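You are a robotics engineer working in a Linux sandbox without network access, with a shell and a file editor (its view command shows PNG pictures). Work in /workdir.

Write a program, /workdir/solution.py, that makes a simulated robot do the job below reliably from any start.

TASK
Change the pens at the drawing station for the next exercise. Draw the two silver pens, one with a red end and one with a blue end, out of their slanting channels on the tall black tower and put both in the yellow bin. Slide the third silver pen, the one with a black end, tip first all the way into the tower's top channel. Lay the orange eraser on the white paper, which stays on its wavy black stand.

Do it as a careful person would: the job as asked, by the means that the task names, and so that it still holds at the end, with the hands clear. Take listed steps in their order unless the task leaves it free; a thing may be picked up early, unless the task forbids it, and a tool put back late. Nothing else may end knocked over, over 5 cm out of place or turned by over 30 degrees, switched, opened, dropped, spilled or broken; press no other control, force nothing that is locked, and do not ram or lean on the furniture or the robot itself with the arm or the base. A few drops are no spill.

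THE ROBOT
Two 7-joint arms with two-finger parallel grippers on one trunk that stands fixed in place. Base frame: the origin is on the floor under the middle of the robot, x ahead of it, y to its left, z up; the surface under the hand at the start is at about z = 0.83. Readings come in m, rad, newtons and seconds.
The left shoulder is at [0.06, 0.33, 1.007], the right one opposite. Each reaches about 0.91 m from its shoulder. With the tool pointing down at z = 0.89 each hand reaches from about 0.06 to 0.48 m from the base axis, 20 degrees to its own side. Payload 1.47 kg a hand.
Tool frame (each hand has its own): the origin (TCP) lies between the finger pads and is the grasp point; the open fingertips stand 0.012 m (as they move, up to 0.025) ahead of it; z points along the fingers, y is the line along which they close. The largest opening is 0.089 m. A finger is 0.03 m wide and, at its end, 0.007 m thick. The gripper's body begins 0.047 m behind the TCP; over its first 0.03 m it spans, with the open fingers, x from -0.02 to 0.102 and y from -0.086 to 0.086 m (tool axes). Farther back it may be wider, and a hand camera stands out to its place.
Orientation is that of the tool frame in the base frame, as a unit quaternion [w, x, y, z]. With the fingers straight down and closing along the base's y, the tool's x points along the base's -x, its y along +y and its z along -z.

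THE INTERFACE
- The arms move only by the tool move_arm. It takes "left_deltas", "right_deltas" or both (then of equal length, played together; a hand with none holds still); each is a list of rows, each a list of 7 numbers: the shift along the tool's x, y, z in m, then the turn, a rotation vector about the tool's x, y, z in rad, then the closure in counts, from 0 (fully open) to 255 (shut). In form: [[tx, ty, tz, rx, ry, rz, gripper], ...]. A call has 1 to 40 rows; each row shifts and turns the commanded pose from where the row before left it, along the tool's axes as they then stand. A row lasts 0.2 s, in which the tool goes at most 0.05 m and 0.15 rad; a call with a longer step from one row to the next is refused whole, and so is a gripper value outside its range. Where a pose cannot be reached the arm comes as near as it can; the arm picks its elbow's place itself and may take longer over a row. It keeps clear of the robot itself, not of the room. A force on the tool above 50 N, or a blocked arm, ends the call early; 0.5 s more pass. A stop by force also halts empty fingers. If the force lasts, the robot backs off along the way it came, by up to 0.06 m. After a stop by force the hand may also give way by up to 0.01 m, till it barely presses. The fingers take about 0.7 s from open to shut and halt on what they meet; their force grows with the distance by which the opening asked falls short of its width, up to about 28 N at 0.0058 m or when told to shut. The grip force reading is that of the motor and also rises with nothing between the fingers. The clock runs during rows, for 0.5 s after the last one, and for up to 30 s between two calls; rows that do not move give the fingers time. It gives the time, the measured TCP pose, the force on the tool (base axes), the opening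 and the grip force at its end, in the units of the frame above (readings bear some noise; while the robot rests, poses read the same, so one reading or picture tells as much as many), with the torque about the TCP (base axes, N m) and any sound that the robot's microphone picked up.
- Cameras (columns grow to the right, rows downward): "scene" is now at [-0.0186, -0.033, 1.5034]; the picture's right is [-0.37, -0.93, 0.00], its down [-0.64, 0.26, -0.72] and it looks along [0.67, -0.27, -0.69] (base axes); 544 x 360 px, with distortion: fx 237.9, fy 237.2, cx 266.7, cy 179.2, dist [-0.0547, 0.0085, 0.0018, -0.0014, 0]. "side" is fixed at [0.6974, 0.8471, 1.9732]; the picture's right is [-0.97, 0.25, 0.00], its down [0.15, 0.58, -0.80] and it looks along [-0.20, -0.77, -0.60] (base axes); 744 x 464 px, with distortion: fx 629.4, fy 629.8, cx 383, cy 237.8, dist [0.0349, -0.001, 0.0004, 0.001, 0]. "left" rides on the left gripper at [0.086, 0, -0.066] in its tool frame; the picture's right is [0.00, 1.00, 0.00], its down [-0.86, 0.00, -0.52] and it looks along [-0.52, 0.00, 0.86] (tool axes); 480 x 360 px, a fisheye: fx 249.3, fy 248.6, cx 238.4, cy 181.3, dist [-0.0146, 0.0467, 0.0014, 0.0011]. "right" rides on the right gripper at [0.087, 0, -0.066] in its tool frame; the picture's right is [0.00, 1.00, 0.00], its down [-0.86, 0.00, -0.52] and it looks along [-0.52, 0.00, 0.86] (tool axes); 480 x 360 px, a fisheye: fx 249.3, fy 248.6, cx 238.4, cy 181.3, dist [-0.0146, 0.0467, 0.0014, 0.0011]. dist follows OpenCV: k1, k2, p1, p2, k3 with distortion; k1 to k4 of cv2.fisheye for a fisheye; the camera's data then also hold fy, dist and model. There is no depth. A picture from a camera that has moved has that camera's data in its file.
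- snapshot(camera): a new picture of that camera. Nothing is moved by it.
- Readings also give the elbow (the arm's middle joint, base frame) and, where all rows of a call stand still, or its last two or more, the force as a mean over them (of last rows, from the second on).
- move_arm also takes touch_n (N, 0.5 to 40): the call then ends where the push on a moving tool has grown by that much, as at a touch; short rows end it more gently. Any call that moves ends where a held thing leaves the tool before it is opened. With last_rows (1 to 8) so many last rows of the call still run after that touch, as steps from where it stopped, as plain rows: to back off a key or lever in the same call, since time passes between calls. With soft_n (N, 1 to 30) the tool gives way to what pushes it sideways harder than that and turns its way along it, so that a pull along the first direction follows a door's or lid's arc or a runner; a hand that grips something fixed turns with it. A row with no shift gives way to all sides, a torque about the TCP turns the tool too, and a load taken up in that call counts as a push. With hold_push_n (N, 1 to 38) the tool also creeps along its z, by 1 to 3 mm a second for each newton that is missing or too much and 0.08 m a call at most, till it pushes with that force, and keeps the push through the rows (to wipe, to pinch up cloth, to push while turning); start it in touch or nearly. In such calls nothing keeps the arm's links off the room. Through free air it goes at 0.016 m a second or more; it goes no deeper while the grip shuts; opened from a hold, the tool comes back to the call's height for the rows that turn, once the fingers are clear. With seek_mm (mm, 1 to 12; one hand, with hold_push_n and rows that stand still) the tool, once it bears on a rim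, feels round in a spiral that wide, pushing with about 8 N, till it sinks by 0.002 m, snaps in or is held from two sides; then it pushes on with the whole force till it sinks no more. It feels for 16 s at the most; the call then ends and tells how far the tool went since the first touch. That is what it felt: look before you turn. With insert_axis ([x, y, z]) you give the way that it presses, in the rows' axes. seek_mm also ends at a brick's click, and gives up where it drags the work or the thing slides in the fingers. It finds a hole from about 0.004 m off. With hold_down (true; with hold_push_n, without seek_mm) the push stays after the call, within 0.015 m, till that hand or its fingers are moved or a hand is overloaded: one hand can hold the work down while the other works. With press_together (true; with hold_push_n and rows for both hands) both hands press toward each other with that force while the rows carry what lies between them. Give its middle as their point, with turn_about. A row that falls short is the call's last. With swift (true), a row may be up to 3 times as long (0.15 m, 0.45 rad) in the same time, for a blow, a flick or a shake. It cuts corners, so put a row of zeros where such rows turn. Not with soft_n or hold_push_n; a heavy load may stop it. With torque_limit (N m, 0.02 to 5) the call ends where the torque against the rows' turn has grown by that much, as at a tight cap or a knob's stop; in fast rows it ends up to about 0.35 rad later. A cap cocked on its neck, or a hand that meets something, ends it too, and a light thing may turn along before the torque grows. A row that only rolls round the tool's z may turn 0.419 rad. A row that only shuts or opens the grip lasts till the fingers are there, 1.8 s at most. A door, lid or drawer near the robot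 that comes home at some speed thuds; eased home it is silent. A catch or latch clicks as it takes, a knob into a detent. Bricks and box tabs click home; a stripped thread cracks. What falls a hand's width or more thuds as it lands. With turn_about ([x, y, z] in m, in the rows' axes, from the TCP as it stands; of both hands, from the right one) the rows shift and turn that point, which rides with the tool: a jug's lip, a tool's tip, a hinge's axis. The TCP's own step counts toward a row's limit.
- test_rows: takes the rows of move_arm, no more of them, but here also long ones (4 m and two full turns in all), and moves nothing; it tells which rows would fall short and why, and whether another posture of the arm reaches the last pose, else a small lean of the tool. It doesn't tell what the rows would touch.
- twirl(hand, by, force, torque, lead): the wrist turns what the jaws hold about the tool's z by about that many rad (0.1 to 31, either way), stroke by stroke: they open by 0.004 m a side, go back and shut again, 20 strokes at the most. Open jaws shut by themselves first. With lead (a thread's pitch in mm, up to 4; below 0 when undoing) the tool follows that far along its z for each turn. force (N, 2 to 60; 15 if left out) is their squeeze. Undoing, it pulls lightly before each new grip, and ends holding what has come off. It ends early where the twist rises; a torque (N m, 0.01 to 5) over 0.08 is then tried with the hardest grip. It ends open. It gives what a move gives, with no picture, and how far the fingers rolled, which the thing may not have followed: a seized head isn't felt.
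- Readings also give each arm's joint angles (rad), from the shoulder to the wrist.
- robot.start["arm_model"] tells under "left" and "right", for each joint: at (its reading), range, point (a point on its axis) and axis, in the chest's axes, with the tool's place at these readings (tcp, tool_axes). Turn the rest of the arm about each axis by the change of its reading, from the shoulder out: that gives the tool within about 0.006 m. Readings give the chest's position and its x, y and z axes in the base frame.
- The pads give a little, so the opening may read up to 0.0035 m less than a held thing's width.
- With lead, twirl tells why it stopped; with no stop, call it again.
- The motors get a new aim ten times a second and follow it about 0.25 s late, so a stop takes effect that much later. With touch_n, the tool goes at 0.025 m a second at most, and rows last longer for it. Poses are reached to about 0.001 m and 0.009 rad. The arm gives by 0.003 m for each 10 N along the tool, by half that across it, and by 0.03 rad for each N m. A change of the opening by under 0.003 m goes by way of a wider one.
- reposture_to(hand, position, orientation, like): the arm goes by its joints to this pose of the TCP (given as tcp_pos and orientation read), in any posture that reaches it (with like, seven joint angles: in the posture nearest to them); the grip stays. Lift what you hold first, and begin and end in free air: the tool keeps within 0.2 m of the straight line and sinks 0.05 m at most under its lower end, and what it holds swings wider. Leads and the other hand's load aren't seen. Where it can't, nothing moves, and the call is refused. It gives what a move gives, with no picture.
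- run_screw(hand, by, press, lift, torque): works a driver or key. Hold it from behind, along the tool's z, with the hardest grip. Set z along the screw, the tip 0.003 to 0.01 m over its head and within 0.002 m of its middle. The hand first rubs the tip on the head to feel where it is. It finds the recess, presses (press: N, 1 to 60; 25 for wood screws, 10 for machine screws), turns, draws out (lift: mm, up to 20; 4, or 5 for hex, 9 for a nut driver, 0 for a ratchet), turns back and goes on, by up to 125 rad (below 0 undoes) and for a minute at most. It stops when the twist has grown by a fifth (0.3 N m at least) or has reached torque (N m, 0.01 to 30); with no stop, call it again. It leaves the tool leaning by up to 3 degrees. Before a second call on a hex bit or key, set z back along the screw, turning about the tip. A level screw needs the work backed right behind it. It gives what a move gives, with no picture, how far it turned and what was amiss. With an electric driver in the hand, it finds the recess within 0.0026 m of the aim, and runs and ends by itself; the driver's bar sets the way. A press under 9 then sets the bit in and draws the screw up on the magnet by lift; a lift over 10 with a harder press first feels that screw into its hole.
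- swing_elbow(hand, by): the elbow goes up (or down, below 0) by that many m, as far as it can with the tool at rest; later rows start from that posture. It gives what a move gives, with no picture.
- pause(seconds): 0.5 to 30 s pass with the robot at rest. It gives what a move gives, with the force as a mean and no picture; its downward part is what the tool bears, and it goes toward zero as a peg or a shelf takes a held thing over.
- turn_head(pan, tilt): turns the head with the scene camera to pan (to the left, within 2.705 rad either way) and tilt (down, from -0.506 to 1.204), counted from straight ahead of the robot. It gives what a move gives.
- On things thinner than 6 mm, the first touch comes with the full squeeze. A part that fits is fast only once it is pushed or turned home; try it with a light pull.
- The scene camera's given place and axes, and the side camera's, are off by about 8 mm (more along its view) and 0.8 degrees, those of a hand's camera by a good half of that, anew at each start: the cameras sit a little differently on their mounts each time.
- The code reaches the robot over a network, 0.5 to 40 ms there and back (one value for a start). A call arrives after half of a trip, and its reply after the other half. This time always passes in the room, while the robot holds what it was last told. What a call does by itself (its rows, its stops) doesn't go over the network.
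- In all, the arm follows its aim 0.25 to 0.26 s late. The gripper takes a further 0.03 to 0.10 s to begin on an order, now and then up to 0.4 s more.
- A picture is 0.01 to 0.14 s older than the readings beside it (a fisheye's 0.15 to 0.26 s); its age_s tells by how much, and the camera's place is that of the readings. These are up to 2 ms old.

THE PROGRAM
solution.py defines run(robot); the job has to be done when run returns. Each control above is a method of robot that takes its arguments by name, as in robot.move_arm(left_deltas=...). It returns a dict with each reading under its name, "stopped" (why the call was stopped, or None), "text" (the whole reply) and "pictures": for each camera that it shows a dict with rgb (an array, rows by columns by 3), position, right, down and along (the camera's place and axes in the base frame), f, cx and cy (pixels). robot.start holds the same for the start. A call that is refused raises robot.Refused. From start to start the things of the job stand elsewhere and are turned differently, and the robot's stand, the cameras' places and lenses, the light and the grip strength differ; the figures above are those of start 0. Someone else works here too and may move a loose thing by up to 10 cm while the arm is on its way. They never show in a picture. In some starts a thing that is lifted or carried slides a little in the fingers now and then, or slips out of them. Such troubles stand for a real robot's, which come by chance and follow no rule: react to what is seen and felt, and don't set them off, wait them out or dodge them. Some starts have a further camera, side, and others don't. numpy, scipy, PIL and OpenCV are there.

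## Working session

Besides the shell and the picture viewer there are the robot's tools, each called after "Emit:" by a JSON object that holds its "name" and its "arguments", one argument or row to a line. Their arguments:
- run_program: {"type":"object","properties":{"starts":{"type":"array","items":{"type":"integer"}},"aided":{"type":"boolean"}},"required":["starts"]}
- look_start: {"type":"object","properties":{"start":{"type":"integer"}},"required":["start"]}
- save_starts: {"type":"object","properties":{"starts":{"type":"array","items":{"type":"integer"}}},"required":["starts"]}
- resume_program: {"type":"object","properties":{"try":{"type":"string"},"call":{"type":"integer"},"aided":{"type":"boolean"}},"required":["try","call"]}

Start 0 reads:
t: 0.0
left_tcp_pos: [0.327, 0.3301, 1.2296]
left_orientation: [0.001, 0.0, 1.0, 0.0]
left_wrist_force: [0.0, -0.6, -0.2]
left_wrist_torque: [-0.01, -0.02, 0.0]
left_gripper_width: 0.0891
left_finger_force: 0.0
left_joint angles: [1.642, -0.955, -0.564, 1.681, -0.592, 2.241, -2.244]
left_elbow: [0.1044, 0.5396, 1.2174]
right_tcp_pos: [0.2195, -0.2335, 1.352]
right_orientation: [-0.001, 0.0, 1.0, 0.001]
right_wrist_force: [-0.7, 0.7, 0.1]
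right_wrist_torque: [0.0, -0.02, 0.0]
right_gripper_width: 0.0888
right_finger_force: 0.1
right_joint angles: [0.97, -0.426, -0.178, 1.164, -0.105, 2.393, -2.41]
right_elbow: [0.0261, -0.3956, 1.2935]
chest position: [0.0001, -0.0001, 1.0071]
chest axes: [[1.0, 0.0, 0.0], [0.0, 1.0, 0.0], [0.0, 0.0, 1.0]]
head pan, tilt: [-0.377, 0.766]
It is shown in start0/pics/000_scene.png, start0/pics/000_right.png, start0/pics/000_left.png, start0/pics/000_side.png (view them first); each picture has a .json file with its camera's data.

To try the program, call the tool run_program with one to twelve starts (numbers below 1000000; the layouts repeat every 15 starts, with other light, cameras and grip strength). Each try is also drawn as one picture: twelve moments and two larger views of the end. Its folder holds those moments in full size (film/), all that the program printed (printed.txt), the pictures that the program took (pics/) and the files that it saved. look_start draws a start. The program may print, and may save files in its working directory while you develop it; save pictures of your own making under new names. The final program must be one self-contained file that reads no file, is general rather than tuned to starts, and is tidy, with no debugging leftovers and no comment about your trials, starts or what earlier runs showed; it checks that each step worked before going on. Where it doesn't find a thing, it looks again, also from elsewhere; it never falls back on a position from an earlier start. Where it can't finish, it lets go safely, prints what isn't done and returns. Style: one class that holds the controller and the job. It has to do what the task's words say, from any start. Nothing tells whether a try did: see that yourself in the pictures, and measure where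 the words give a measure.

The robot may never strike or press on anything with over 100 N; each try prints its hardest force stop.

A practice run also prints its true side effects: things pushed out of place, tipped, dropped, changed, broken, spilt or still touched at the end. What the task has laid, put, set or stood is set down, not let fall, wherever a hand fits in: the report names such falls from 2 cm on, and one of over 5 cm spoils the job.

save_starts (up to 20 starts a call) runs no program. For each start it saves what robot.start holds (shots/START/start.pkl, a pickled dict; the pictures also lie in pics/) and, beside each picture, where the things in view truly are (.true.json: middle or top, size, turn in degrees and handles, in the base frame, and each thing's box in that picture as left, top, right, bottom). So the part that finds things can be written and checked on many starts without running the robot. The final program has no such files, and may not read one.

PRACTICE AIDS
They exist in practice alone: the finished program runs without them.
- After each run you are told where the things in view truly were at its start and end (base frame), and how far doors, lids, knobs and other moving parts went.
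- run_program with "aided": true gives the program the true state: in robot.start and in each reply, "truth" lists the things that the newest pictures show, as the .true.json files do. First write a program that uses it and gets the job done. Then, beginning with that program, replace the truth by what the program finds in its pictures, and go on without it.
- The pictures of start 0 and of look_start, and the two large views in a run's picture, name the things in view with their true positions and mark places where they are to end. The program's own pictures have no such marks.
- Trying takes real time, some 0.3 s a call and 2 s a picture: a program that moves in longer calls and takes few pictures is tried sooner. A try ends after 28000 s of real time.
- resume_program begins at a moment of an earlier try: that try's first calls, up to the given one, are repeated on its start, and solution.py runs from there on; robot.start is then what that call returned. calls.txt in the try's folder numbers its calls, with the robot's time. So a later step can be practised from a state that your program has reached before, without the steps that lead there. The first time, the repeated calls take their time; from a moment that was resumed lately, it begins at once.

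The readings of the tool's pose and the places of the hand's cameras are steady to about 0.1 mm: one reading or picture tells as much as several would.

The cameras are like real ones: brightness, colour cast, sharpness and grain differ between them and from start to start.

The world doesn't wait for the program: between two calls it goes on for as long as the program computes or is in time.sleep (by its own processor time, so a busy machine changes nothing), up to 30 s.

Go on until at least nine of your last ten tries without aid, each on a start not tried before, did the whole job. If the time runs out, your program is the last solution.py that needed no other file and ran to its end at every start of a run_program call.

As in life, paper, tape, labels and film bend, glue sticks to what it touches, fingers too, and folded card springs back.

```bash
cd /workdir; ls -laR . | head -60; cat start0/pics/*.json; nproc; free -g; python3 -c "import cv2,numpy,scipy;print(cv2.__version__,numpy.__version__,scipy.__version__)"
```

```text
.:
total 16
drwxr-xr-x  4 agent agent 4096 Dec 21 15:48 .
drwxr-xr-x 22 root  root  4096 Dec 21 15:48 ..
drwxr-xr-x  2 agent agent 4096 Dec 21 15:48 pics
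drwxr-xr-x  3 agent agent 4096 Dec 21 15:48 start0

./pics:
total 8
drwxr-xr-x 2 agent agent 4096 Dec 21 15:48 .
drwxr-xr-x 4 agent agent 4096 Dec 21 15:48 ..

./start0:
total 12
drwxr-xr-x 3 agent agent 4096 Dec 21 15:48 .
drwxr-xr-x 4 agent agent 4096 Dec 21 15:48 ..
drwxr-xr-x 2 agent agent 4096 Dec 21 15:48 pics

./start0/pics:
total 1208
drwxr-xr-x 2 agent agent   4096 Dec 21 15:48 .
drwxr-xr-x 3 agent agent   4096 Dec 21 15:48 ..
-rw-r--r-- 1 agent agent    268 Jan  1  1970 000_left.json
-rw-r--r-- 1 agent agent 241745 Jan  1  1970 000_left.png
-rw-r--r-- 1 agent agent    272 Jan  1  1970 000_right.json
-rw-r--r-- 1 agent agent 242745 Jan  1  1970 000_right.png
-rw-r--r-- 1 agent agent    279 Jan  1  1970 000_scene.json
-rw-r--r-- 1 agent agent 272659 Jan  1  1970 000_scene.png
-rw-r--r-- 1 agent agent    274 Jan  1  1970 000_side.json
-rw-r--r-- 1 agent agent 445377 Jan  1  1970 000_side.png
{"position": [0.2393, 0.3305, 1.2965], "right": [-0.0, 1.0, 0.002], "down": [0.8553, -0.0011, 0.5181], "along": [0.5181, 0.0017, -0.8553], "f": 249.3, "cx": 238.4, "cy": 181.3, "fy": 248.6, "dist": [-0.0146, 0.0467, 0.0014, 0.0011], "model": "fisheye", "age_s": 0.184}{"position": [0.1333, -0.2328, 1.4175], "right": [0.0009, 1.0, 0.0049], "down": [0.8568, -0.0034, 0.5156], "along": [0.5157, 0.0037, -0.8568], "f": 249.3, "cx": 238.4, "cy": 181.3, "fy": 248.6, "dist": [-0.0146, 0.0467, 0.0014, 0.0011], "model": "fisheye", "age_s": 0.189}{"position": [-0.0186, -0.033, 1.5034], "right": [-0.3684, -0.9297, 0.0], "down": [-0.6444, 0.2553, -0.7208], "along": [0.6701, -0.2655, -0.6931], "f": 237.9, "cx": 266.7, "cy": 179.2, "fy": 237.2, "dist": [-0.0547, 0.0085, 0.0018, -0.0014, 0], "model": "radial", "age_s": 0.104}{"position": [0.6974, 0.8471, 1.9732], "right": [-0.9673, 0.2537, 0.0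], "down": [0.1529, 0.5829, -0.7981], "along": [-0.2025, -0.7719, -0.6026], "f": 629.4, "cx": 383.0, "cy": 237.8, "fy": 629.8, "dist": [0.0349, -0.001, 0.0004, 0.001, 0], "model": "radial", "age_s": 0.117}2
               total        used        free      shared  buff/cache   available
Mem:               3           0           3           0           0           3
Swap:              0           0           0
4.12.0 2.3.5 1.16.1
```

View /workdir/start0/pics/000_scene.png

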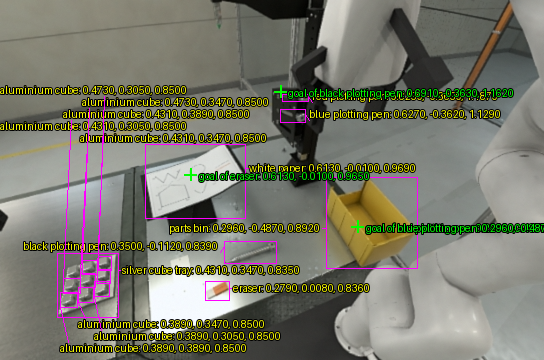

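View /workdir/start0/pics/000_right.png

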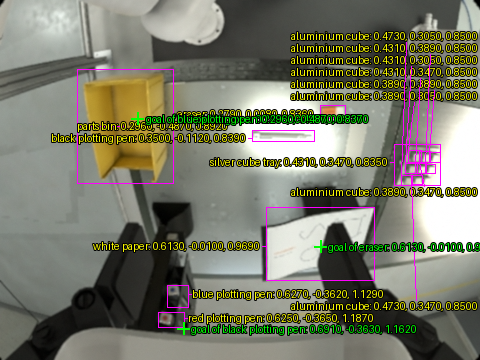

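View /workdir/start0/pics/000_left.png

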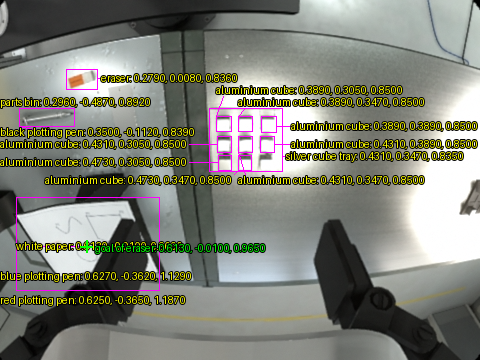

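View /workdir/start0/pics/000_side.png

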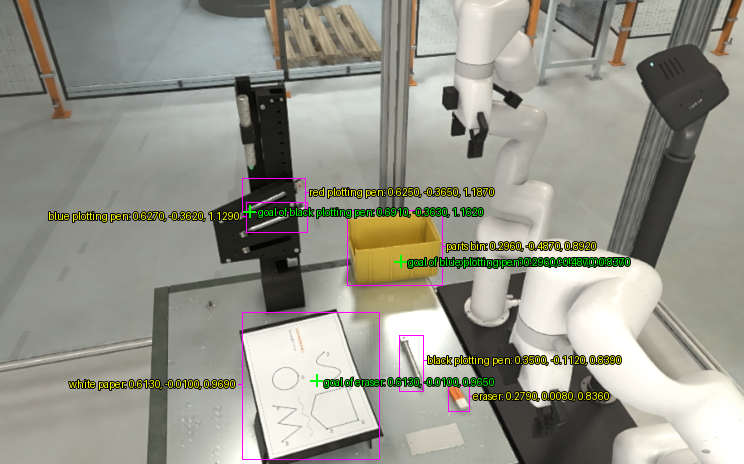

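Emit:
{"name": "save_starts", "arguments": {
  "starts": [0,1,2,3,4,5,6,7,8,9,10,11,12,13,14]
}}

```text
shots/0: start.pkl, pics/000_scene.true.json, pics/000_right.true.json, pics/000_left.true.json, pics/000_side.true.json
shots/1: start.pkl, pics/000_scene.true.json, pics/000_right.true.json, pics/000_left.true.json, pics/000_side.true.json
shots/2: start.pkl, pics/000_scene.true.json, pics/000_right.true.json, pics/000_left.true.json, pics/000_side.true.json
shots/3: start.pkl, pics/000_scene.true.json, pics/000_right.true.json, pics/000_left.true.json, pics/000_side.true.json
shots/4: start.pkl, pics/000_scene.true.json, pics/000_right.true.json, pics/000_left.true.json, pics/000_side.true.json
shots/5: start.pkl, pics/000_scene.true.json, pics/000_right.true.json, pics/000_left.true.json, pics/000_side.true.json
shots/6: start.pkl, pics/000_scene.true.json, pics/000_right.true.json, pics/000_left.true.json, pics/000_side.true.json
shots/7: start.pkl, pics/000_scene.true.json, pics/000_right.true.json, pics/000_left.true.json, pics/000_side.true.json
shots/8: start.pkl, pics/000_scene.true.json, pics/000_right.true.json, pics/000_left.true.json, pics/000_side.true.json
shots/9: start.pkl, pics/000_scene.true.json, pics/000_right.true.json, pics/000_left.true.json, pics/000_side.true.json
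shots/10: start.pkl, pics/000_scene.true.json, pics/000_right.true.json, pics/000_left.true.json, pics/000_side.true.json
shots/11: start.pkl, pics/000_scene.true.json, pics/000_right.true.json, pics/000_left.true.json, pics/000_side.true.json
shots/12: start.pkl, pics/000_scene.true.json, pics/000_right.true.json, pics/000_left.true.json, pics/000_side.true.json
shots/13: start.pkl, pics/000_scene.true.json, pics/000_right.true.json, pics/000_left.true.json, pics/000_side.true.json
shots/14: start.pkl, pics/000_scene.true.json, pics/000_right.true.json, pics/000_left.true.json, pics/000_side.true.json
```

```bash
cd /workdir; ls -R shots/0; cat shots/0/pics/000_side.true.json; echo; python3 -c "
import pickle
s=pickle.load(open('shots/0/start.pkl','rb'))
for k,v in s.items():
    if k=='pictures':
        for c,p in v.items(): print(c,{a:(b.shape if a=='rgb' else b) for a,b in p.items()})
    else: print(k,repr(v))
"
```

```text
shots/0:
pics
start.pkl

shots/0/pics:
000_left.json
000_left.png
000_left.true.json
000_right.json
000_right.png
000_right.true.json
000_scene.json
000_scene.png
000_scene.true.json
000_side.json
000_side.png
000_side.true.json
{"time_s": 0.0, "things": [{"name": "red plotting pen", "centre": [0.625, -0.365, 1.187], "size": [0.02, 0.02, 0.165], "yaw": -29.0, "tilt": 69, "foot_top_z": [1.146, 1.228], "box": [242, 178, 305, 212]}, {"name": "parts bin", "centre": [0.296, -0.487, 0.892], "size": [0.15, 0.235, 0.125], "yaw": 87.0, "tilt": 0, "foot_top_z": [0.83, 0.955], "handles": [[0.41, -0.493, 0.895]], "box": [347, 210, 442, 285]}, {"name": "blue plotting pen", "centre": [0.627, -0.362, 1.129], "size": [0.02, 0.02, 0.165], "yaw": 35.0, "tilt": 74, "foot_top_z": [1.094, 1.163], "box": [246, 202, 307, 232]}, {"name": "black plotting pen", "centre":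 [0.35, -0.112, 0.839], "size": [0.02, 0.02, 0.165], "yaw": 90.0, "tilt": 89, "foot_top_z": [0.827, 0.85], "box": [399, 335, 423, 391]}, {"name": "top pen channel", "top": [0.691, -0.363, 1.162], "size": [0.02, 0.021], "yaw": 0.0}, {"name": "eraser", "centre": [0.279, 0.008, 0.836], "size": [0.062, 0.022, 0.012], "yaw": 97.0, "tilt": 0, "foot_top_z": [0.83, 0.842], "box": [448, 385, 469, 411]}, {"name": "white paper", "centre": [0.613, -0.01, 0.969], "corners": [[0.496, 0.128, 0.958], [0.519, -0.163, 0.994], [0.729, -0.147, 0.994], [0.706, 0.145, 0.958]], "top_z": 0.994, "box": [242, 312, 379, 459]}, {"name": "aluminium cube", "centre": [0.389, 0.347, 0.85], "size": [0.025, 0.025, 0.025], "yaw": 91.0, "tilt": 0, "foot_top_z": [0.838, 0.863]}, {"name": "aluminium cube", "centre": [0.389, 0.305, 0.85], "size": [0.025, 0.025, 0.025], "yaw": 90.0, "tilt": 0, "foot_top_z": [0.838, 0.863]}, {"name": "aluminium cube", "centre": [0.389, 0.389, 0.85], "size": [0.025, 0.025, 0.025], "yaw": 89.0, "tilt": 0, "foot_top_z": [0.838, 0.863]}, {"name": "aluminium cube", "centre": [0.431, 0.347, 0.85], "size": [0.025, 0.025, 0.025], "yaw": 91.0, "tilt": 0, "foot_top_z": [0.838, 0.863]}, {"name": "aluminium cube", "centre": [0.431, 0.305, 0.85], "size": [0.025, 0.025, 0.025], "yaw": 89.0, "tilt": 0, "foot_top_z": [0.838, 0.863]}, {"name": "aluminium cube", "centre": [0.431, 0.389, 0.85], "size": [0.025, 0.025, 0.025], "yaw": 89.0, "tilt": 0, "foot_top_z": [0.838, 0.863]}, {"name": "aluminium cube", "centre": [0.473, 0.347, 0.85], "size": [0.025, 0.025, 0.025], "yaw": 90.0, "tilt": 0, "foot_top_z": [0.838, 0.863]}, {"name": "aluminium cube", "centre": [0.473, 0.305, 0.85], "size": [0.025, 0.025, 0.025], "yaw": 89.0, "tilt": 0, "foot_top_z": [0.838, 0.863]}, {"name": "silver cube tray", "centre":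 [0.431, 0.347, 0.835], "size": [0.136, 0.136, 0.011], "yaw": 90.0, "tilt": 0, "foot_top_z": [0.83, 0.841]}]}
stopped None
text 't: 0.0\nleft_tcp_pos: [0.327, 0.3301, 1.2296]\nleft_orientation: [0.001, 0.0, 1.0, 0.0]\nleft_wrist_force: [0.0, -0.6, -0.2]\nleft_wrist_torque: [-0.01, -0.02, 0.0]\nleft_gripper_width: 0.0891\nleft_finger_force: 0.0\nleft_joint angles: [1.642, -0.955, -0.564, 1.681, -0.592, 2.241, -2.244]\nleft_elbow: [0.1044, 0.5396, 1.2174]\nright_tcp_pos: [0.2195, -0.2335, 1.352]\nright_orientation: [-0.001, 0.0, 1.0, 0.001]\nright_wrist_force: [-0.7, 0.7, 0.1]\nright_wrist_torque: [0.0, -0.02, 0.0]\nright_gripper_width: 0.0888\nright_finger_force: 0.1\nright_joint angles: [0.97, -0.426, -0.178, 1.164, -0.105, 2.393, -2.41]\nright_elbow: [0.0261, -0.3956, 1.2935]\nchest position: [0.0001, -0.0001, 1.0071]\nchest axes: [[1.0, 0.0, 0.0], [0.0, 1.0, 0.0], [0.0, 0.0, 1.0]]\nhead pan, tilt: [-0.377, 0.766]'
t 0.0
left_tcp_pos [0.327, 0.3301, 1.2296]
left_orientation [0.001, 0.0, 1.0, 0.0]
left_wrist_force [0.0, -0.6, -0.2]
left_wrist_torque [-0.01, -0.02, 0.0]
left_gripper_width 0.0891
left_finger_force 0.0
left_joint angles [1.642, -0.955, -0.564, 1.681, -0.592, 2.241, -2.244]
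left_elbow [0.1044, 0.5396, 1.2174]
right_tcp_pos [0.2195, -0.2335, 1.352]
right_orientation [-0.001, 0.0, 1.0, 0.001]
right_wrist_force [-0.7, 0.7, 0.1]
right_wrist_torque [0.0, -0.02, 0.0]
right_gripper_width 0.0888
right_finger_force 0.1
right_joint angles [0.97, -0.426, -0.178, 1.164, -0.105, 2.393, -2.41]
right_elbow [0.0261, -0.3956, 1.2935]
chest position [0.0001, -0.0001, 1.0071]
chest axes [[1.0, 0.0, 0.0], [0.0, 1.0, 0.0], [0.0, 0.0, 1.0]]
head pan, tilt [-0.377, 0.766]
scene {'position': array([-0.0186, -0.033 ,  1.5034]), 'right': array([-0.3684, -0.9297,  0.    ]), 'down': array([-0.6444,  0.2553, -0.7208]), 'along': array([ 0.6701, -0.2655, -0.6931]), 'f': 237.9, 'cx': 266.7, 'cy': 179.2, 'fy': 237.2, 'dist': array([-0.0547,  0.0085,  0.0018, -0.0014,  0.    ]), 'model': 'radial', 'age_s': 0.104, 'rgb': (360, 544, 3)}
right {'position': array([ 0.1333, -0.2328,  1.4175]), 'right': array([9.0e-04, 1.0e+00, 4.9e-03]), 'down': array([ 0.8568, -0.0034,  0.5156]), 'along': array([ 0.5157,  0.0037, -0.8568]), 'f': 249.3, 'cx': 238.4, 'cy': 181.3, 'fy': 248.6, 'dist': array([-0.0146,  0.0467,  0.0014,  0.0011]), 'model': 'fisheye', 'age_s': 0.189, 'rgb': (360, 480, 3)}
left {'position': array([0.2393, 0.3305, 1.2965]), 'right': array([-0.   ,  1.   ,  0.002]), 'down': array([ 0.8553, -0.0011,  0.5181]), 'along': array([ 0.5181,  0.0017, -0.8553]), 'f': 249.3, 'cx': 238.4, 'cy': 181.3, 'fy': 248.6, 'dist': array([-0.0146,  0.0467,  0.0014,  0.0011]), 'model': 'fisheye', 'age_s': 0.184, 'rgb': (360, 480, 3)}
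side {'position': array([0.6974, 0.8471, 1.9732]), 'right': array([-0.9673,  0.2537,  0.    ]), 'down': array([ 0.1529,  0.5829, -0.7981]), 'along': array([-0.2025, -0.7719, -0.6026]), 'f': 629.4, 'cx': 383.0, 'cy': 237.8, 'fy': 629.8, 'dist': array([ 0.0349, -0.001 ,  0.0004,  0.001 ,  0.    ]), 'model': 'radial', 'age_s': 0.117, 'rgb': (464, 744, 3)}
arm_model {'left': {'at': [1.6427, -0.95417, -0.56304, 1.68023, -0.59167, 2.24153, -2.24467], 'range': [[-3.05433, 3.05433], [-2.02458, 2.05949], [-3.05433, 3.05433], [-0.05236, 3.15905], [-3.05433, 3.05433], [-1.65806, 3.10669], [-3.05433, 3.05433]], 'point': [[0.06, 0.33, 0.0], [0.06, 0.33, 0.0], [0.0772, 0.5684, 0.1694], [0.1033, 0.5408, 0.2056], [0.2791, 0.3896, 0.4693], [0.2791, 0.3896, 0.4693], [0.3267, 0.3301, 0.3724]], 'axis': [[0.0, 0.0, -1.0], [0.9974, -0.0718, 0.0], [-0.0586, -0.8138, -0.5782], [0.8656, 0.2471, -0.4355], [-0.488, 0.6117, -0.6227], [0.7812, 0.6243, 0.0011], [-0.0017, 0.0005, 1.0]], 'slides': [False, False, False, False, False, False, False], 'tcp': [0.327, 0.3301, 0.2226], 'tool_axes': [[-1.0, -0.0003, -0.0017], [-0.0003, 1.0, -0.0005], [0.0017, -0.0005, -1.0]]}, 'right': {'at': [0.97023, -0.42516, -0.17802, 1.16431, -0.10402, 2.39285, -2.4096], 'range': [[-3.05433, 3.05433], [-2.02458, 2.05949], [-3.05433, 3.05433], [-0.05236, 3.15905], [-3.05433, 3.05433], [-1.65806, 3.10669], [-3.05433, 3.05433]], 'point': [[0.06, -0.33, 0.0], [0.06, -0.33, 0.0], [-0.0083, -0.4297, 0.2669], [0.026, -0.3961, 0.2882], [0.1632, -0.2848, 0.5917], [0.1632, -0.2848, 0.5917], [0.2196, -0.2338, 0.4948]], 'axis': [[0.0, 0.0, 1.0], [-0.825, 0.5652, 0.0], [-0.2331, -0.3403, 0.911], [-0.7208, 0.6893, 0.073], [0.5074, 0.4529, 0.733], [-0.6679, 0.7443, 0.0025], [-0.0011, 0.0024, -1.0]], 'slides': [False, False, False, False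, False, False, False], 'tcp': [0.2195, -0.2335, 0.345], 'tool_axes': [[-1.0, 0.0006, 0.0011], [0.0006, 1.0, 0.0024], [-0.0011, 0.0024, -1.0]]}}
```

```bash
cd /workdir; python3 -c "
import pickle,json,glob
for i in range(15):
    s=pickle.load(open(f'shots/{i}/start.pkl','rb'))
    print('=====',i,list(s['pictures']),s['left_tcp_pos'],s['right_tcp_pos'],s['right_orientation'],s['head pan, tilt'],s['chest position'],s['chest axes'])
    seen={}
    for f in glob.glob(f'shots/{i}/pics/*.true.json'):
        for t in json.load(open(f))['things']:
            t.pop('box',None)
            seen[t['name']]=t
    for k in sorted(seen):
        if k!='aluminium cube': print('  ',{a:b for a,b in seen[k].items()})
"
python3 -c "
from PIL import Image
import os
for cam in ['scene','side','right']:
    ims=[Image.open(f'shots/{i}/pics/000_{cam}.png') for i in range(15) if os.path.exists(f'shots/{i}/pics/000_{cam}.png')]
    w,h=ims[0].size
    for part in range(2):
        sub=ims[part*9:part*9+9]
        if not sub: continue
        M=Image.new('RGB',(w*3,h*((len(sub)+2)//3)))
        for k,im in enumerate(sub): M.paste(im,((k%3)*w,(k//3)*h))
        M.save(f'/tmp/m_{cam}{part}.png')
"
```

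```text
===== 0 ['scene', 'right', 'left', 'side'] [0.327, 0.3301, 1.2296] [0.2195, -0.2335, 1.352] [-0.001, 0.0, 1.0, 0.001] [-0.377, 0.766] [0.0001, -0.0001, 1.0071] [[1.0, 0.0, 0.0], [0.0, 1.0, 0.0], [0.0, 0.0, 1.0]]
   {'name': 'black plotting pen', 'centre': [0.35, -0.112, 0.839], 'size': [0.02, 0.02, 0.165], 'yaw': 90.0, 'tilt': 89, 'foot_top_z': [0.827, 0.85]}
   {'name': 'blue plotting pen', 'centre': [0.627, -0.362, 1.129], 'size': [0.02, 0.02, 0.165], 'yaw': 35.0, 'tilt': 74, 'foot_top_z': [1.094, 1.163]}
   {'name': 'eraser', 'centre': [0.279, 0.008, 0.836], 'size': [0.062, 0.022, 0.012], 'yaw': 97.0, 'tilt': 0, 'foot_top_z': [0.83, 0.842]}
   {'name': 'parts bin', 'centre': [0.296, -0.487, 0.892], 'size': [0.15, 0.235, 0.125], 'yaw': 87.0, 'tilt': 0, 'foot_top_z': [0.83, 0.955], 'handles': [[0.41, -0.493, 0.895]]}
   {'name': 'red plotting pen', 'centre': [0.625, -0.365, 1.187], 'size': [0.02, 0.02, 0.165], 'yaw': -29.0, 'tilt': 69, 'foot_top_z': [1.146, 1.228]}
   {'name': 'silver cube tray', 'centre': [0.431, 0.347, 0.835], 'size': [0.136, 0.136, 0.011], 'yaw': 90.0, 'tilt': 0, 'foot_top_z': [0.83, 0.841]}
   {'name': 'top pen channel', 'top': [0.691, -0.363, 1.162], 'size': [0.02, 0.021], 'yaw': 0.0}
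   {'name': 'white paper', 'centre': [0.613, -0.01, 0.969], 'corners': [[0.496, 0.128, 0.958], [0.519, -0.163, 0.994], [0.729, -0.147, 0.994], [0.706, 0.145, 0.958]], 'top_z': 0.994}
===== 1 ['scene', 'right', 'left', 'side'] [0.3269, 0.3301, 1.2296] [0.1984, -0.2513, 1.3752] [0.0, 0.0, 1.0, 0.0] [-0.454, 0.766] [-0.0002, 0.0, 1.0071] [[1.0, 0.0, 0.0], [0.0, 1.0, 0.0], [0.0, 0.0, 1.0]]
   {'name': 'black plotting pen', 'centre': [0.4, -0.162, 0.839], 'size': [0.02, 0.02, 0.165], 'yaw': 90.0, 'tilt': 89, 'foot_top_z': [0.827, 0.85]}
   {'name': 'blue plotting pen', 'centre': [0.677, -0.412, 1.129], 'size': [0.02, 0.02, 0.165], 'yaw': 35.0, 'tilt': 74, 'foot_top_z': [1.094, 1.163]}
   {'name': 'eraser', 'centre': [0.312, -0.216, 0.836], 'size': [0.062, 0.022, 0.012], 'yaw': -43.0, 'tilt': 0, 'foot_top_z': [0.83, 0.842]}
   {'name': 'parts bin', 'centre': [0.378, -0.479, 0.892], 'size': [0.15, 0.235, 0.125], 'yaw': 134.0, 'tilt': 0, 'foot_top_z': [0.83, 0.955], 'handles': [[0.461, -0.4, 0.895]]}
   {'name': 'red plotting pen', 'centre': [0.675, -0.415, 1.187], 'size': [0.02, 0.02, 0.165], 'yaw': -29.0, 'tilt': 69, 'foot_top_z': [1.146, 1.228]}
   {'name': 'silver cube tray', 'centre': [0.481, 0.297, 0.835], 'size': [0.136, 0.136, 0.011], 'yaw': 90.0, 'tilt': 0, 'foot_top_z': [0.83, 0.841]}
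   {'name': 'top pen channel', 'top': [0.741, -0.413, 1.162], 'size': [0.02, 0.021], 'yaw': 0.0}
   {'name': 'white paper', 'centre': [0.663, -0.06, 0.969], 'corners': [[0.546, 0.078, 0.958], [0.569, -0.213, 0.994], [0.779, -0.197, 0.994], [0.756, 0.095, 0.958]], 'top_z': 0.994}
===== 2 ['scene', 'right', 'left', 'side'] [0.3269, 0.3301, 1.2297] [0.2169, -0.2359, 1.352] [-0.001, 0.0, 1.0, 0.001] [-0.506, 0.637] [0.0001, -0.0, 1.007] [[1.0, 0.0, 0.0], [0.0, 1.0, 0.0], [0.0, 0.0, 1.0]]
   {'name': 'black plotting pen', 'centre': [0.45, -0.262, 0.839], 'size': [0.02, 0.02, 0.165], 'yaw': 90.0, 'tilt': 89, 'foot_top_z': [0.827, 0.85]}
   {'name': 'blue plotting pen', 'centre': [0.727, -0.512, 1.129], 'size': [0.02, 0.02, 0.165], 'yaw': 35.0, 'tilt': 74, 'foot_top_z': [1.094, 1.163]}
   {'name': 'eraser', 'centre': [0.558, -0.156, 0.836], 'size': [0.062, 0.022, 0.012], 'yaw': -134.0, 'tilt': 0, 'foot_top_z': [0.83, 0.842]}
   {'name': 'parts bin', 'centre': [0.495, -0.486, 0.892], 'size': [0.15, 0.235, 0.125], 'yaw': -57.0, 'tilt': 0, 'foot_top_z': [0.83, 0.955], 'handles': [[0.399, -0.548, 0.895]]}
   {'name': 'red plotting pen', 'centre': [0.725, -0.515, 1.187], 'size': [0.02, 0.02, 0.165], 'yaw': -29.0, 'tilt': 69, 'foot_top_z': [1.146, 1.228]}
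   {'name': 'top pen channel', 'top': [0.791, -0.513, 1.162], 'size': [0.02, 0.021], 'yaw': 0.0}
   {'name': 'white paper', 'centre': [0.713, -0.16, 0.969], 'corners': [[0.596, -0.022, 0.958], [0.619, -0.313, 0.994], [0.829, -0.297, 0.994], [0.806, -0.005, 0.958]], 'top_z': 0.994}
===== 3 ['scene', 'right', 'left', 'side'] [0.4336, 0.3302, 1.2294] [0.1918, -0.2567, 1.3522] [0.0, 0.0, 1.0, 0.0] [-0.628, 0.621] [0.0001, -0.0001, 1.007] [[1.0, 0.0004, 0.0], [-0.0004, 1.0, 0.0], [0.0, 0.0, 1.0]]
   {'name': 'black plotting pen', 'centre': [0.45, -0.212, 0.839], 'size': [0.02, 0.02, 0.165], 'yaw': 90.0, 'tilt': 89, 'foot_top_z': [0.827, 0.85]}
   {'name': 'blue plotting pen', 'centre': [0.727, -0.462, 1.129], 'size': [0.02, 0.02, 0.165], 'yaw': 35.0, 'tilt': 74, 'foot_top_z': [1.094, 1.163]}
   {'name': 'eraser', 'centre': [0.434, -0.072, 0.836], 'size': [0.062, 0.022, 0.012], 'yaw': -174.0, 'tilt': 0, 'foot_top_z': [0.83, 0.842]}
   {'name': 'parts bin', 'centre': [0.53, -0.462, 0.892], 'size': [0.15, 0.235, 0.125], 'yaw': -16.0, 'tilt': 0, 'foot_top_z': [0.83, 0.955], 'handles': [[0.499, -0.572, 0.895]]}
   {'name': 'red plotting pen', 'centre': [0.725, -0.465, 1.187], 'size': [0.02, 0.02, 0.165], 'yaw': -29.0, 'tilt': 69, 'foot_top_z': [1.146, 1.228]}
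   {'name': 'silver cube tray', 'centre': [0.531, 0.247, 0.835], 'size': [0.136, 0.136, 0.011], 'yaw': 90.0, 'tilt': 0, 'foot_top_z': [0.83, 0.841]}
   {'name': 'top pen channel', 'top': [0.791, -0.463, 1.162], 'size': [0.02, 0.021], 'yaw': 0.0}
   {'name': 'white paper', 'centre': [0.713, -0.11, 0.969], 'corners': [[0.596, 0.029, 0.958], [0.619, -0.263, 0.994], [0.829, -0.247, 0.994], [0.806, 0.045, 0.958]], 'top_z': 0.994}
===== 4 ['scene', 'right', 'left', 'side'] [0.3268, 0.3301, 1.2297] [0.1968, -0.2528, 1.3521] [0.0, 0.0, 1.0, 0.0] [-0.581, 0.712] [0.0, -0.0, 1.0069] [[1.0, 0.0, 0.0], [0.0, 1.0, 0.0], [0.0, 0.0, 1.0]]
   {'name': 'black plotting pen', 'centre': [0.4, -0.212, 0.839], 'size': [0.02, 0.02, 0.165], 'yaw': 90.0, 'tilt': 89, 'foot_top_z': [0.827, 0.85]}
   {'name': 'blue plotting pen', 'centre': [0.677, -0.462, 1.129], 'size': [0.02, 0.02, 0.165], 'yaw': 35.0, 'tilt': 74, 'foot_top_z': [1.094, 1.163]}
   {'name': 'eraser', 'centre': [0.317, -0.104, 0.836], 'size': [0.062, 0.022, 0.012], 'yaw': 115.0, 'tilt': 0, 'foot_top_z': [0.83, 0.842]}
   {'name': 'parts bin', 'centre': [0.416, -0.498, 0.892], 'size': [0.15, 0.235, 0.125], 'yaw': 104.0, 'tilt': 0, 'foot_top_z': [0.83, 0.955], 'handles': [[0.527, -0.47, 0.895]]}
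   {'name': 'red plotting pen', 'centre': [0.675, -0.465, 1.187], 'size': [0.02, 0.02, 0.165], 'yaw': -29.0, 'tilt': 69, 'foot_top_z': [1.146, 1.228]}
   {'name': 'silver cube tray', 'centre': [0.481, 0.247, 0.835], 'size': [0.136, 0.136, 0.011], 'yaw': 90.0, 'tilt': 0, 'foot_top_z': [0.83, 0.841]}
   {'name': 'top pen channel', 'top': [0.741, -0.463, 1.162], 'size': [0.02, 0.021], 'yaw': 0.0}
   {'name': 'white paper', 'centre': [0.663, -0.11, 0.969], 'corners': [[0.546, 0.028, 0.958], [0.569, -0.263, 0.994], [0.779, -0.247, 0.994], [0.756, 0.045, 0.958]], 'top_z': 0.994}
===== 5 ['scene', 'right', 'left', 'side'] [0.3269, 0.3302, 1.2295] [0.153, -0.6085, 1.3524] [0.0, 0.0, 1.0, 0.0] [-0.337, 0.75] [0.0001, -0.0, 1.0069] [[1.0, 0.0004, 0.0], [-0.0004, 1.0, 0.0], [0.0, 0.0, 1.0]]
   {'name': 'black plotting pen', 'centre': [0.4, -0.262, 0.839], 'size': [0.02, 0.02, 0.165], 'yaw': 90.0, 'tilt': 89, 'foot_top_z': [0.827, 0.85]}
   {'name': 'blue plotting pen', 'centre': [0.677, -0.512, 1.129], 'size': [0.02, 0.02, 0.165], 'yaw': 35.0, 'tilt': 74, 'foot_top_z': [1.094, 1.163]}
   {'name': 'eraser', 'centre': [0.451, -0.343, 0.836], 'size': [0.062, 0.022, 0.012], 'yaw': 121.0, 'tilt': 0, 'foot_top_z': [0.83, 0.842]}
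   {'name': 'parts bin', 'centre': [0.489, -0.614, 0.892], 'size': [0.15, 0.235, 0.125], 'yaw': 88.0, 'tilt': 0, 'foot_top_z': [0.83, 0.955], 'handles': [[0.604, -0.618, 0.895]]}
   {'name': 'red plotting pen', 'centre': [0.675, -0.515, 1.187], 'size': [0.02, 0.02, 0.165], 'yaw': -29.0, 'tilt': 69, 'foot_top_z': [1.146, 1.228]}
   {'name': 'silver cube tray', 'centre': [0.481, 0.197, 0.835], 'size': [0.136, 0.136, 0.011], 'yaw': 90.0, 'tilt': 0, 'foot_top_z': [0.83, 0.841]}
   {'name': 'top pen channel', 'top': [0.741, -0.513, 1.162], 'size': [0.02, 0.021], 'yaw': 0.0}
   {'name': 'white paper', 'centre': [0.663, -0.16, 0.969], 'corners': [[0.546, -0.021, 0.958], [0.57, -0.313, 0.994], [0.779, -0.297, 0.994], [0.756, -0.005, 0.958]], 'top_z': 0.994}
===== 6 ['scene', 'right', 'left', 'side'] [0.3269, 0.3301, 1.2295] [0.2041, -0.2469, 1.3725] [0.0, -0.001, 1.0, 0.0] [-0.442, 0.703] [0.0001, 0.0001, 1.0069] [[1.0, 0.0004, 0.0], [-0.0004, 1.0, 0.0], [0.0, 0.0, 1.0]]
   {'name': 'black plotting pen', 'centre': [0.45, -0.212, 0.839], 'size': [0.02, 0.02, 0.165], 'yaw': 90.0, 'tilt': 89, 'foot_top_z': [0.827, 0.85]}
   {'name': 'blue plotting pen', 'centre': [0.727, -0.462, 1.129], 'size': [0.02, 0.02, 0.165], 'yaw': 35.0, 'tilt': 74, 'foot_top_z': [1.094, 1.163]}
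   {'name': 'eraser', 'centre': [0.385, -0.088, 0.836], 'size': [0.062, 0.022, 0.012], 'yaw': 41.0, 'tilt': 0, 'foot_top_z': [0.83, 0.842]}
   {'name': 'parts bin', 'centre': [0.447, -0.514, 0.892], 'size': [0.15, 0.235, 0.125], 'yaw': 98.0, 'tilt': 0, 'foot_top_z': [0.83, 0.955], 'handles': [[0.56, -0.497, 0.895]]}
   {'name': 'red plotting pen', 'centre': [0.725, -0.465, 1.187], 'size': [0.02, 0.02, 0.165], 'yaw': -29.0, 'tilt': 69, 'foot_top_z': [1.146, 1.228]}
   {'name': 'top pen channel', 'top': [0.791, -0.463, 1.162], 'size': [0.02, 0.021], 'yaw': 0.0}
   {'name': 'white paper', 'centre': [0.713, -0.11, 0.969], 'corners': [[0.596, 0.029, 0.958], [0.619, -0.263, 0.994], [0.829, -0.247, 0.994], [0.806, 0.045, 0.958]], 'top_z': 0.994}
===== 7 ['scene', 'right', 'left', 'side'] [0.3272, 0.33, 1.2295] [0.1939, -0.255, 1.3522] [-0.001, 0.0, 1.0, 0.0] [-0.384, 0.667] [0.0, 0.0, 1.0069] [[1.0, 0.0, 0.0], [0.0, 1.0, 0.0], [0.0, 0.0, 1.0]]
   {'name': 'black plotting pen', 'centre': [0.45, -0.212, 0.839], 'size': [0.02, 0.02, 0.165], 'yaw': 90.0, 'tilt': 89, 'foot_top_z': [0.827, 0.85]}
   {'name': 'blue plotting pen', 'centre': [0.727, -0.462, 1.129], 'size': [0.02, 0.02, 0.165], 'yaw': 35.0, 'tilt': 74, 'foot_top_z': [1.094, 1.163]}
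   {'name': 'eraser', 'centre': [0.371, -0.301, 0.836], 'size': [0.062, 0.022, 0.012], 'yaw': -41.0, 'tilt': 0, 'foot_top_z': [0.83, 0.842]}
   {'name': 'parts bin', 'centre': [0.422, -0.564, 0.892], 'size': [0.15, 0.235, 0.125], 'yaw': 100.0, 'tilt': 0, 'foot_top_z': [0.83, 0.955], 'handles': [[0.535, -0.543, 0.895]]}
   {'name': 'red plotting pen', 'centre': [0.725, -0.465, 1.187], 'size': [0.02, 0.02, 0.165], 'yaw': -29.0, 'tilt': 69, 'foot_top_z': [1.146, 1.228]}
   {'name': 'top pen channel', 'top': [0.791, -0.463, 1.162], 'size': [0.02, 0.021], 'yaw': 0.0}
   {'name': 'white paper', 'centre': [0.713, -0.11, 0.969], 'corners': [[0.596, 0.028, 0.958], [0.619, -0.263, 0.994], [0.829, -0.247, 0.994], [0.806, 0.045, 0.958]], 'top_z': 0.994}
===== 8 ['scene', 'right', 'left', 'side'] [0.3268, 0.3303, 1.2294] [0.2138, -0.2384, 1.3522] [0.0, 0.0, 1.0, 0.0] [-0.288, 0.648] [-0.0, 0.0001, 1.0071] [[1.0, 0.0004, 0.0], [-0.0004, 1.0, 0.0], [0.0, 0.0, 1.0]]
   {'name': 'black plotting pen', 'centre': [0.4, -0.162, 0.839], 'size': [0.02, 0.02, 0.165], 'yaw': 90.0, 'tilt': 89, 'foot_top_z': [0.827, 0.85]}
   {'name': 'blue plotting pen', 'centre': [0.677, -0.412, 1.129], 'size': [0.02, 0.02, 0.165], 'yaw': 35.0, 'tilt': 74, 'foot_top_z': [1.094, 1.163]}
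   {'name': 'eraser', 'centre': [0.482, -0.009, 0.836], 'size': [0.062, 0.022, 0.012], 'yaw': -54.0, 'tilt': 0, 'foot_top_z': [0.83, 0.842]}
   {'name': 'parts bin', 'centre': [0.432, -0.412, 0.892], 'size': [0.15, 0.235, 0.125], 'yaw': 72.0, 'tilt': 0, 'foot_top_z': [0.83, 0.955], 'handles': [[0.541, -0.448, 0.895]]}
   {'name': 'red plotting pen', 'centre': [0.675, -0.415, 1.187], 'size': [0.02, 0.02, 0.165], 'yaw': -29.0, 'tilt': 69, 'foot_top_z': [1.146, 1.228]}
   {'name': 'silver cube tray', 'centre': [0.481, 0.297, 0.835], 'size': [0.136, 0.136, 0.011], 'yaw': 90.0, 'tilt': 0, 'foot_top_z': [0.83, 0.841]}
   {'name': 'top pen channel', 'top': [0.741, -0.413, 1.162], 'size': [0.02, 0.021], 'yaw': 0.0}
   {'name': 'white paper', 'centre': [0.663, -0.06, 0.969], 'corners': [[0.546, 0.079, 0.958], [0.569, -0.213, 0.994], [0.779, -0.197, 0.994], [0.756, 0.095, 0.958]], 'top_z': 0.994}
===== 9 ['scene', 'right', 'left', 'side'] [0.434, 0.33, 1.2294] [0.237, -0.2158, 1.3524] [0.0, 0.0, 1.0, 0.0] [-0.178, 0.738] [0.0, 0.0001, 1.007] [[1.0, 0.0, 0.0], [0.0, 1.0, 0.0], [0.0, 0.0, 1.0]]
   {'name': 'black plotting pen', 'centre': [0.45, -0.112, 0.839], 'size': [0.02, 0.02, 0.165], 'yaw': 90.0, 'tilt': 89, 'foot_top_z': [0.827, 0.85]}
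   {'name': 'blue plotting pen', 'centre': [0.727, -0.362, 1.129], 'size': [0.02, 0.02, 0.165], 'yaw': 35.0, 'tilt': 74, 'foot_top_z': [1.094, 1.163]}
   {'name': 'eraser', 'centre': [0.374, -0.001, 0.836], 'size': [0.062, 0.022, 0.012], 'yaw': -50.0, 'tilt': 0, 'foot_top_z': [0.83, 0.842]}
   {'name': 'parts bin', 'centre': [0.502, -0.361, 0.892], 'size': [0.15, 0.235, 0.125], 'yaw': -161.0, 'tilt': 0, 'foot_top_z': [0.83, 0.955], 'handles': [[0.465, -0.253, 0.895]]}
   {'name': 'red plotting pen', 'centre': [0.725, -0.365, 1.187], 'size': [0.02, 0.02, 0.165], 'yaw': -29.0, 'tilt': 69, 'foot_top_z': [1.146, 1.228]}
   {'name': 'silver cube tray', 'centre': [0.531, 0.347, 0.835], 'size': [0.136, 0.136, 0.011], 'yaw': 90.0, 'tilt': 0, 'foot_top_z': [0.83, 0.841]}
   {'name': 'top pen channel', 'top': [0.791, -0.363, 1.162], 'size': [0.02, 0.021], 'yaw': 0.0}
   {'name': 'white paper', 'centre': [0.713, -0.01, 0.969], 'corners': [[0.596, 0.128, 0.958], [0.619, -0.163, 0.994], [0.829, -0.147, 0.994], [0.806, 0.145, 0.958]], 'top_z': 0.994}
===== 10 ['scene', 'right', 'left', 'side'] [0.327, 0.3301, 1.2295] [0.2102, -0.2418, 1.3523] [0.0, 0.0, 1.0, 0.0] [-0.435, 0.686] [0.0001, 0.0001, 1.0067] [[1.0, 0.0, 0.0], [0.0, 1.0, 0.0], [0.0, 0.0, 1.0]]
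   {'name': 'black plotting pen', 'centre': [0.4, -0.162, 0.839], 'size': [0.02, 0.02, 0.165], 'yaw': 90.0, 'tilt': 89, 'foot_top_z': [0.827, 0.85]}
   {'name': 'blue plotting pen', 'centre': [0.677, -0.412, 1.129], 'size': [0.02, 0.02, 0.165], 'yaw': 35.0, 'tilt': 74, 'foot_top_z': [1.094, 1.163]}
   {'name': 'eraser', 'centre': [0.354, -0.301, 0.836], 'size': [0.062, 0.022, 0.012], 'yaw': -159.0, 'tilt': 0, 'foot_top_z': [0.83, 0.842]}
   {'name': 'parts bin', 'centre': [0.48, -0.477, 0.892], 'size': [0.15, 0.235, 0.125], 'yaw': -1.0, 'tilt': 0, 'foot_top_z': [0.83, 0.955], 'handles': [[0.479, -0.591, 0.895]]}
   {'name': 'red plotting pen', 'centre': [0.675, -0.415, 1.187], 'size': [0.02, 0.02, 0.165], 'yaw': -29.0, 'tilt': 69, 'foot_top_z': [1.146, 1.228]}
   {'name': 'silver cube tray', 'centre': [0.481, 0.297, 0.835], 'size': [0.136, 0.136, 0.011], 'yaw': 90.0, 'tilt': 0, 'foot_top_z': [0.83, 0.841]}
   {'name': 'top pen channel', 'top': [0.741, -0.413, 1.162], 'size': [0.02, 0.021], 'yaw': 0.0}
   {'name': 'white paper', 'centre': [0.663, -0.06, 0.969], 'corners': [[0.546, 0.078, 0.958], [0.569, -0.213, 0.994], [0.779, -0.197, 0.994], [0.756, 0.095, 0.958]], 'top_z': 0.994}
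===== 11 ['scene', 'right', 'left', 'side'] [0.3271, 0.33, 1.2295] [0.2139, -0.2385, 1.3724] [0.0, 0.0, 1.0, 0.0] [-0.59, 0.602] [-0.0003, 0.0001, 1.007] [[1.0, 0.0004, 0.0], [-0.0004, 1.0, 0.0], [0.0, 0.0, 1.0]]
   {'name': 'black plotting pen', 'centre': [0.45, -0.212, 0.839], 'size': [0.02, 0.02, 0.165], 'yaw': 90.0, 'tilt': 89, 'foot_top_z': [0.827, 0.85]}
   {'name': 'blue plotting pen', 'centre': [0.727, -0.462, 1.129], 'size': [0.02, 0.02, 0.165], 'yaw': 35.0, 'tilt': 74, 'foot_top_z': [1.094, 1.163]}
   {'name': 'eraser', 'centre': [0.353, -0.269, 0.836], 'size': [0.062, 0.022, 0.012], 'yaw': -47.0, 'tilt': 0, 'foot_top_z': [0.83, 0.842]}
   {'name': 'parts bin', 'centre': [0.38, -0.484, 0.892], 'size': [0.15, 0.235, 0.125], 'yaw': 6.0, 'tilt': 0, 'foot_top_z': [0.83, 0.955], 'handles': [[0.392, -0.598, 0.895]]}
   {'name': 'red plotting pen', 'centre': [0.725, -0.465, 1.187], 'size': [0.02, 0.02, 0.165], 'yaw': -29.0, 'tilt': 69, 'foot_top_z': [1.146, 1.228]}
   {'name': 'top pen channel', 'top': [0.791, -0.463, 1.162], 'size': [0.02, 0.021], 'yaw': 0.0}
   {'name': 'white paper', 'centre': [0.713, -0.11, 0.969], 'corners': [[0.596, 0.029, 0.958], [0.619, -0.263, 0.994], [0.829, -0.247, 0.994], [0.806, 0.045, 0.958]], 'top_z': 0.994}
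===== 12 ['scene', 'right', 'left', 'side'] [0.3269, 0.33, 1.2297] [0.2061, -0.2455, 1.3521] [-0.001, 0.0, 1.0, 0.001] [-0.459, 0.623] [-0.0004, -0.0, 1.0069] [[1.0, 0.0, 0.0], [0.0, 1.0, 0.0], [0.0, 0.0, 1.0]]
   {'name': 'black plotting pen', 'centre': [0.45, -0.262, 0.839], 'size': [0.02, 0.02, 0.165], 'yaw': 90.0, 'tilt': 89, 'foot_top_z': [0.827, 0.85]}
   {'name': 'blue plotting pen', 'centre': [0.727, -0.512, 1.129], 'size': [0.02, 0.02, 0.165], 'yaw': 35.0, 'tilt': 74, 'foot_top_z': [1.094, 1.163]}
   {'name': 'eraser', 'centre': [0.354, -0.25, 0.836], 'size': [0.062, 0.022, 0.012], 'yaw': 111.0, 'tilt': 0, 'foot_top_z': [0.83, 0.842]}
   {'name': 'parts bin', 'centre': [0.516, -0.507, 0.892], 'size': [0.15, 0.235, 0.125], 'yaw': 179.0, 'tilt': 0, 'foot_top_z': [0.83, 0.955], 'handles': [[0.518, -0.393, 0.895]]}
   {'name': 'red plotting pen', 'centre': [0.725, -0.515, 1.187], 'size': [0.02, 0.02, 0.165], 'yaw': -29.0, 'tilt': 69, 'foot_top_z': [1.146, 1.228]}
   {'name': 'top pen channel', 'top': [0.791, -0.513, 1.162], 'size': [0.02, 0.021], 'yaw': 0.0}
   {'name': 'white paper', 'centre': [0.713, -0.16, 0.969], 'corners': [[0.596, -0.022, 0.958], [0.619, -0.313, 0.994], [0.829, -0.297, 0.994], [0.806, -0.005, 0.958]], 'top_z': 0.994}
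===== 13 ['scene', 'right', 'left', 'side'] [0.3271, 0.3299, 1.2296] [0.1916, -0.2565, 1.3521] [-0.001, 0.0, 1.0, 0.0] [-0.494, 0.698] [-0.0001, -0.0001, 1.0071] [[1.0, 0.0, 0.0], [0.0, 1.0, 0.0], [0.0, 0.0, 1.0]]
   {'name': 'black plotting pen', 'centre': [0.45, -0.212, 0.839], 'size': [0.02, 0.02, 0.165], 'yaw': 90.0, 'tilt': 89, 'foot_top_z': [0.827, 0.85]}
   {'name': 'blue plotting pen', 'centre': [0.727, -0.462, 1.129], 'size': [0.02, 0.02, 0.165], 'yaw': 35.0, 'tilt': 74, 'foot_top_z': [1.094, 1.163]}
   {'name': 'eraser', 'centre': [0.359, -0.175, 0.836], 'size': [0.062, 0.022, 0.012], 'yaw': 14.0, 'tilt': 0, 'foot_top_z': [0.83, 0.842]}
   {'name': 'parts bin', 'centre': [0.466, -0.46, 0.892], 'size': [0.15, 0.235, 0.125], 'yaw': -60.0, 'tilt': 0, 'foot_top_z': [0.83, 0.955], 'handles': [[0.367, -0.517, 0.895]]}
   {'name': 'red plotting pen', 'centre': [0.725, -0.465, 1.187], 'size': [0.02, 0.02, 0.165], 'yaw': -29.0, 'tilt': 69, 'foot_top_z': [1.146, 1.228]}
   {'name': 'top pen channel', 'top': [0.791, -0.463, 1.162], 'size': [0.02, 0.021], 'yaw': 0.0}
   {'name': 'white paper', 'centre': [0.713, -0.11, 0.969], 'corners': [[0.596, 0.028, 0.958], [0.619, -0.263, 0.994], [0.829, -0.247, 0.994], [0.806, 0.045, 0.958]], 'top_z': 0.994}
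===== 14 ['scene', 'right', 'left', 'side'] [0.3271, 0.3301, 1.2294] [0.192, -0.2559, 1.3522] [0.0, 0.0, 1.0, 0.0] [-0.417, 0.677] [-0.0, 0.0001, 1.0071] [[1.0, 0.0, 0.0], [0.0, 1.0, 0.0], [0.0, 0.0, 1.0]]
   {'name': 'black plotting pen', 'centre': [0.4, -0.212, 0.839], 'size': [0.02, 0.02, 0.165], 'yaw': 90.0, 'tilt': 89, 'foot_top_z': [0.827, 0.85]}
   {'name': 'blue plotting pen', 'centre': [0.677, -0.462, 1.129], 'size': [0.02, 0.02, 0.165], 'yaw': 35.0, 'tilt': 74, 'foot_top_z': [1.094, 1.163]}
   {'name': 'eraser', 'centre': [0.509, -0.254, 0.836], 'size': [0.062, 0.022, 0.012], 'yaw': 160.0, 'tilt': 0, 'foot_top_z': [0.83, 0.842]}
   {'name': 'parts bin', 'centre': [0.389, -0.455, 0.892], 'size': [0.15, 0.235, 0.125], 'yaw': 157.0, 'tilt': 0, 'foot_top_z': [0.83, 0.955], 'handles': [[0.434, -0.35, 0.895]]}
   {'name': 'red plotting pen', 'centre': [0.675, -0.465, 1.187], 'size': [0.02, 0.02, 0.165], 'yaw': -29.0, 'tilt': 69, 'foot_top_z': [1.146, 1.228]}
   {'name': 'silver cube tray', 'centre': [0.481, 0.247, 0.835], 'size': [0.136, 0.136, 0.011], 'yaw': 90.0, 'tilt': 0, 'foot_top_z': [0.83, 0.841]}
   {'name': 'top pen channel', 'top': [0.741, -0.463, 1.162], 'size': [0.02, 0.021], 'yaw': 0.0}
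   {'name': 'white paper', 'centre': [0.663, -0.11, 0.969], 'corners': [[0.546, 0.028, 0.958], [0.569, -0.263, 0.994], [0.779, -0.247, 0.994], [0.756, 0.045, 0.958]], 'top_z': 0.994}
```

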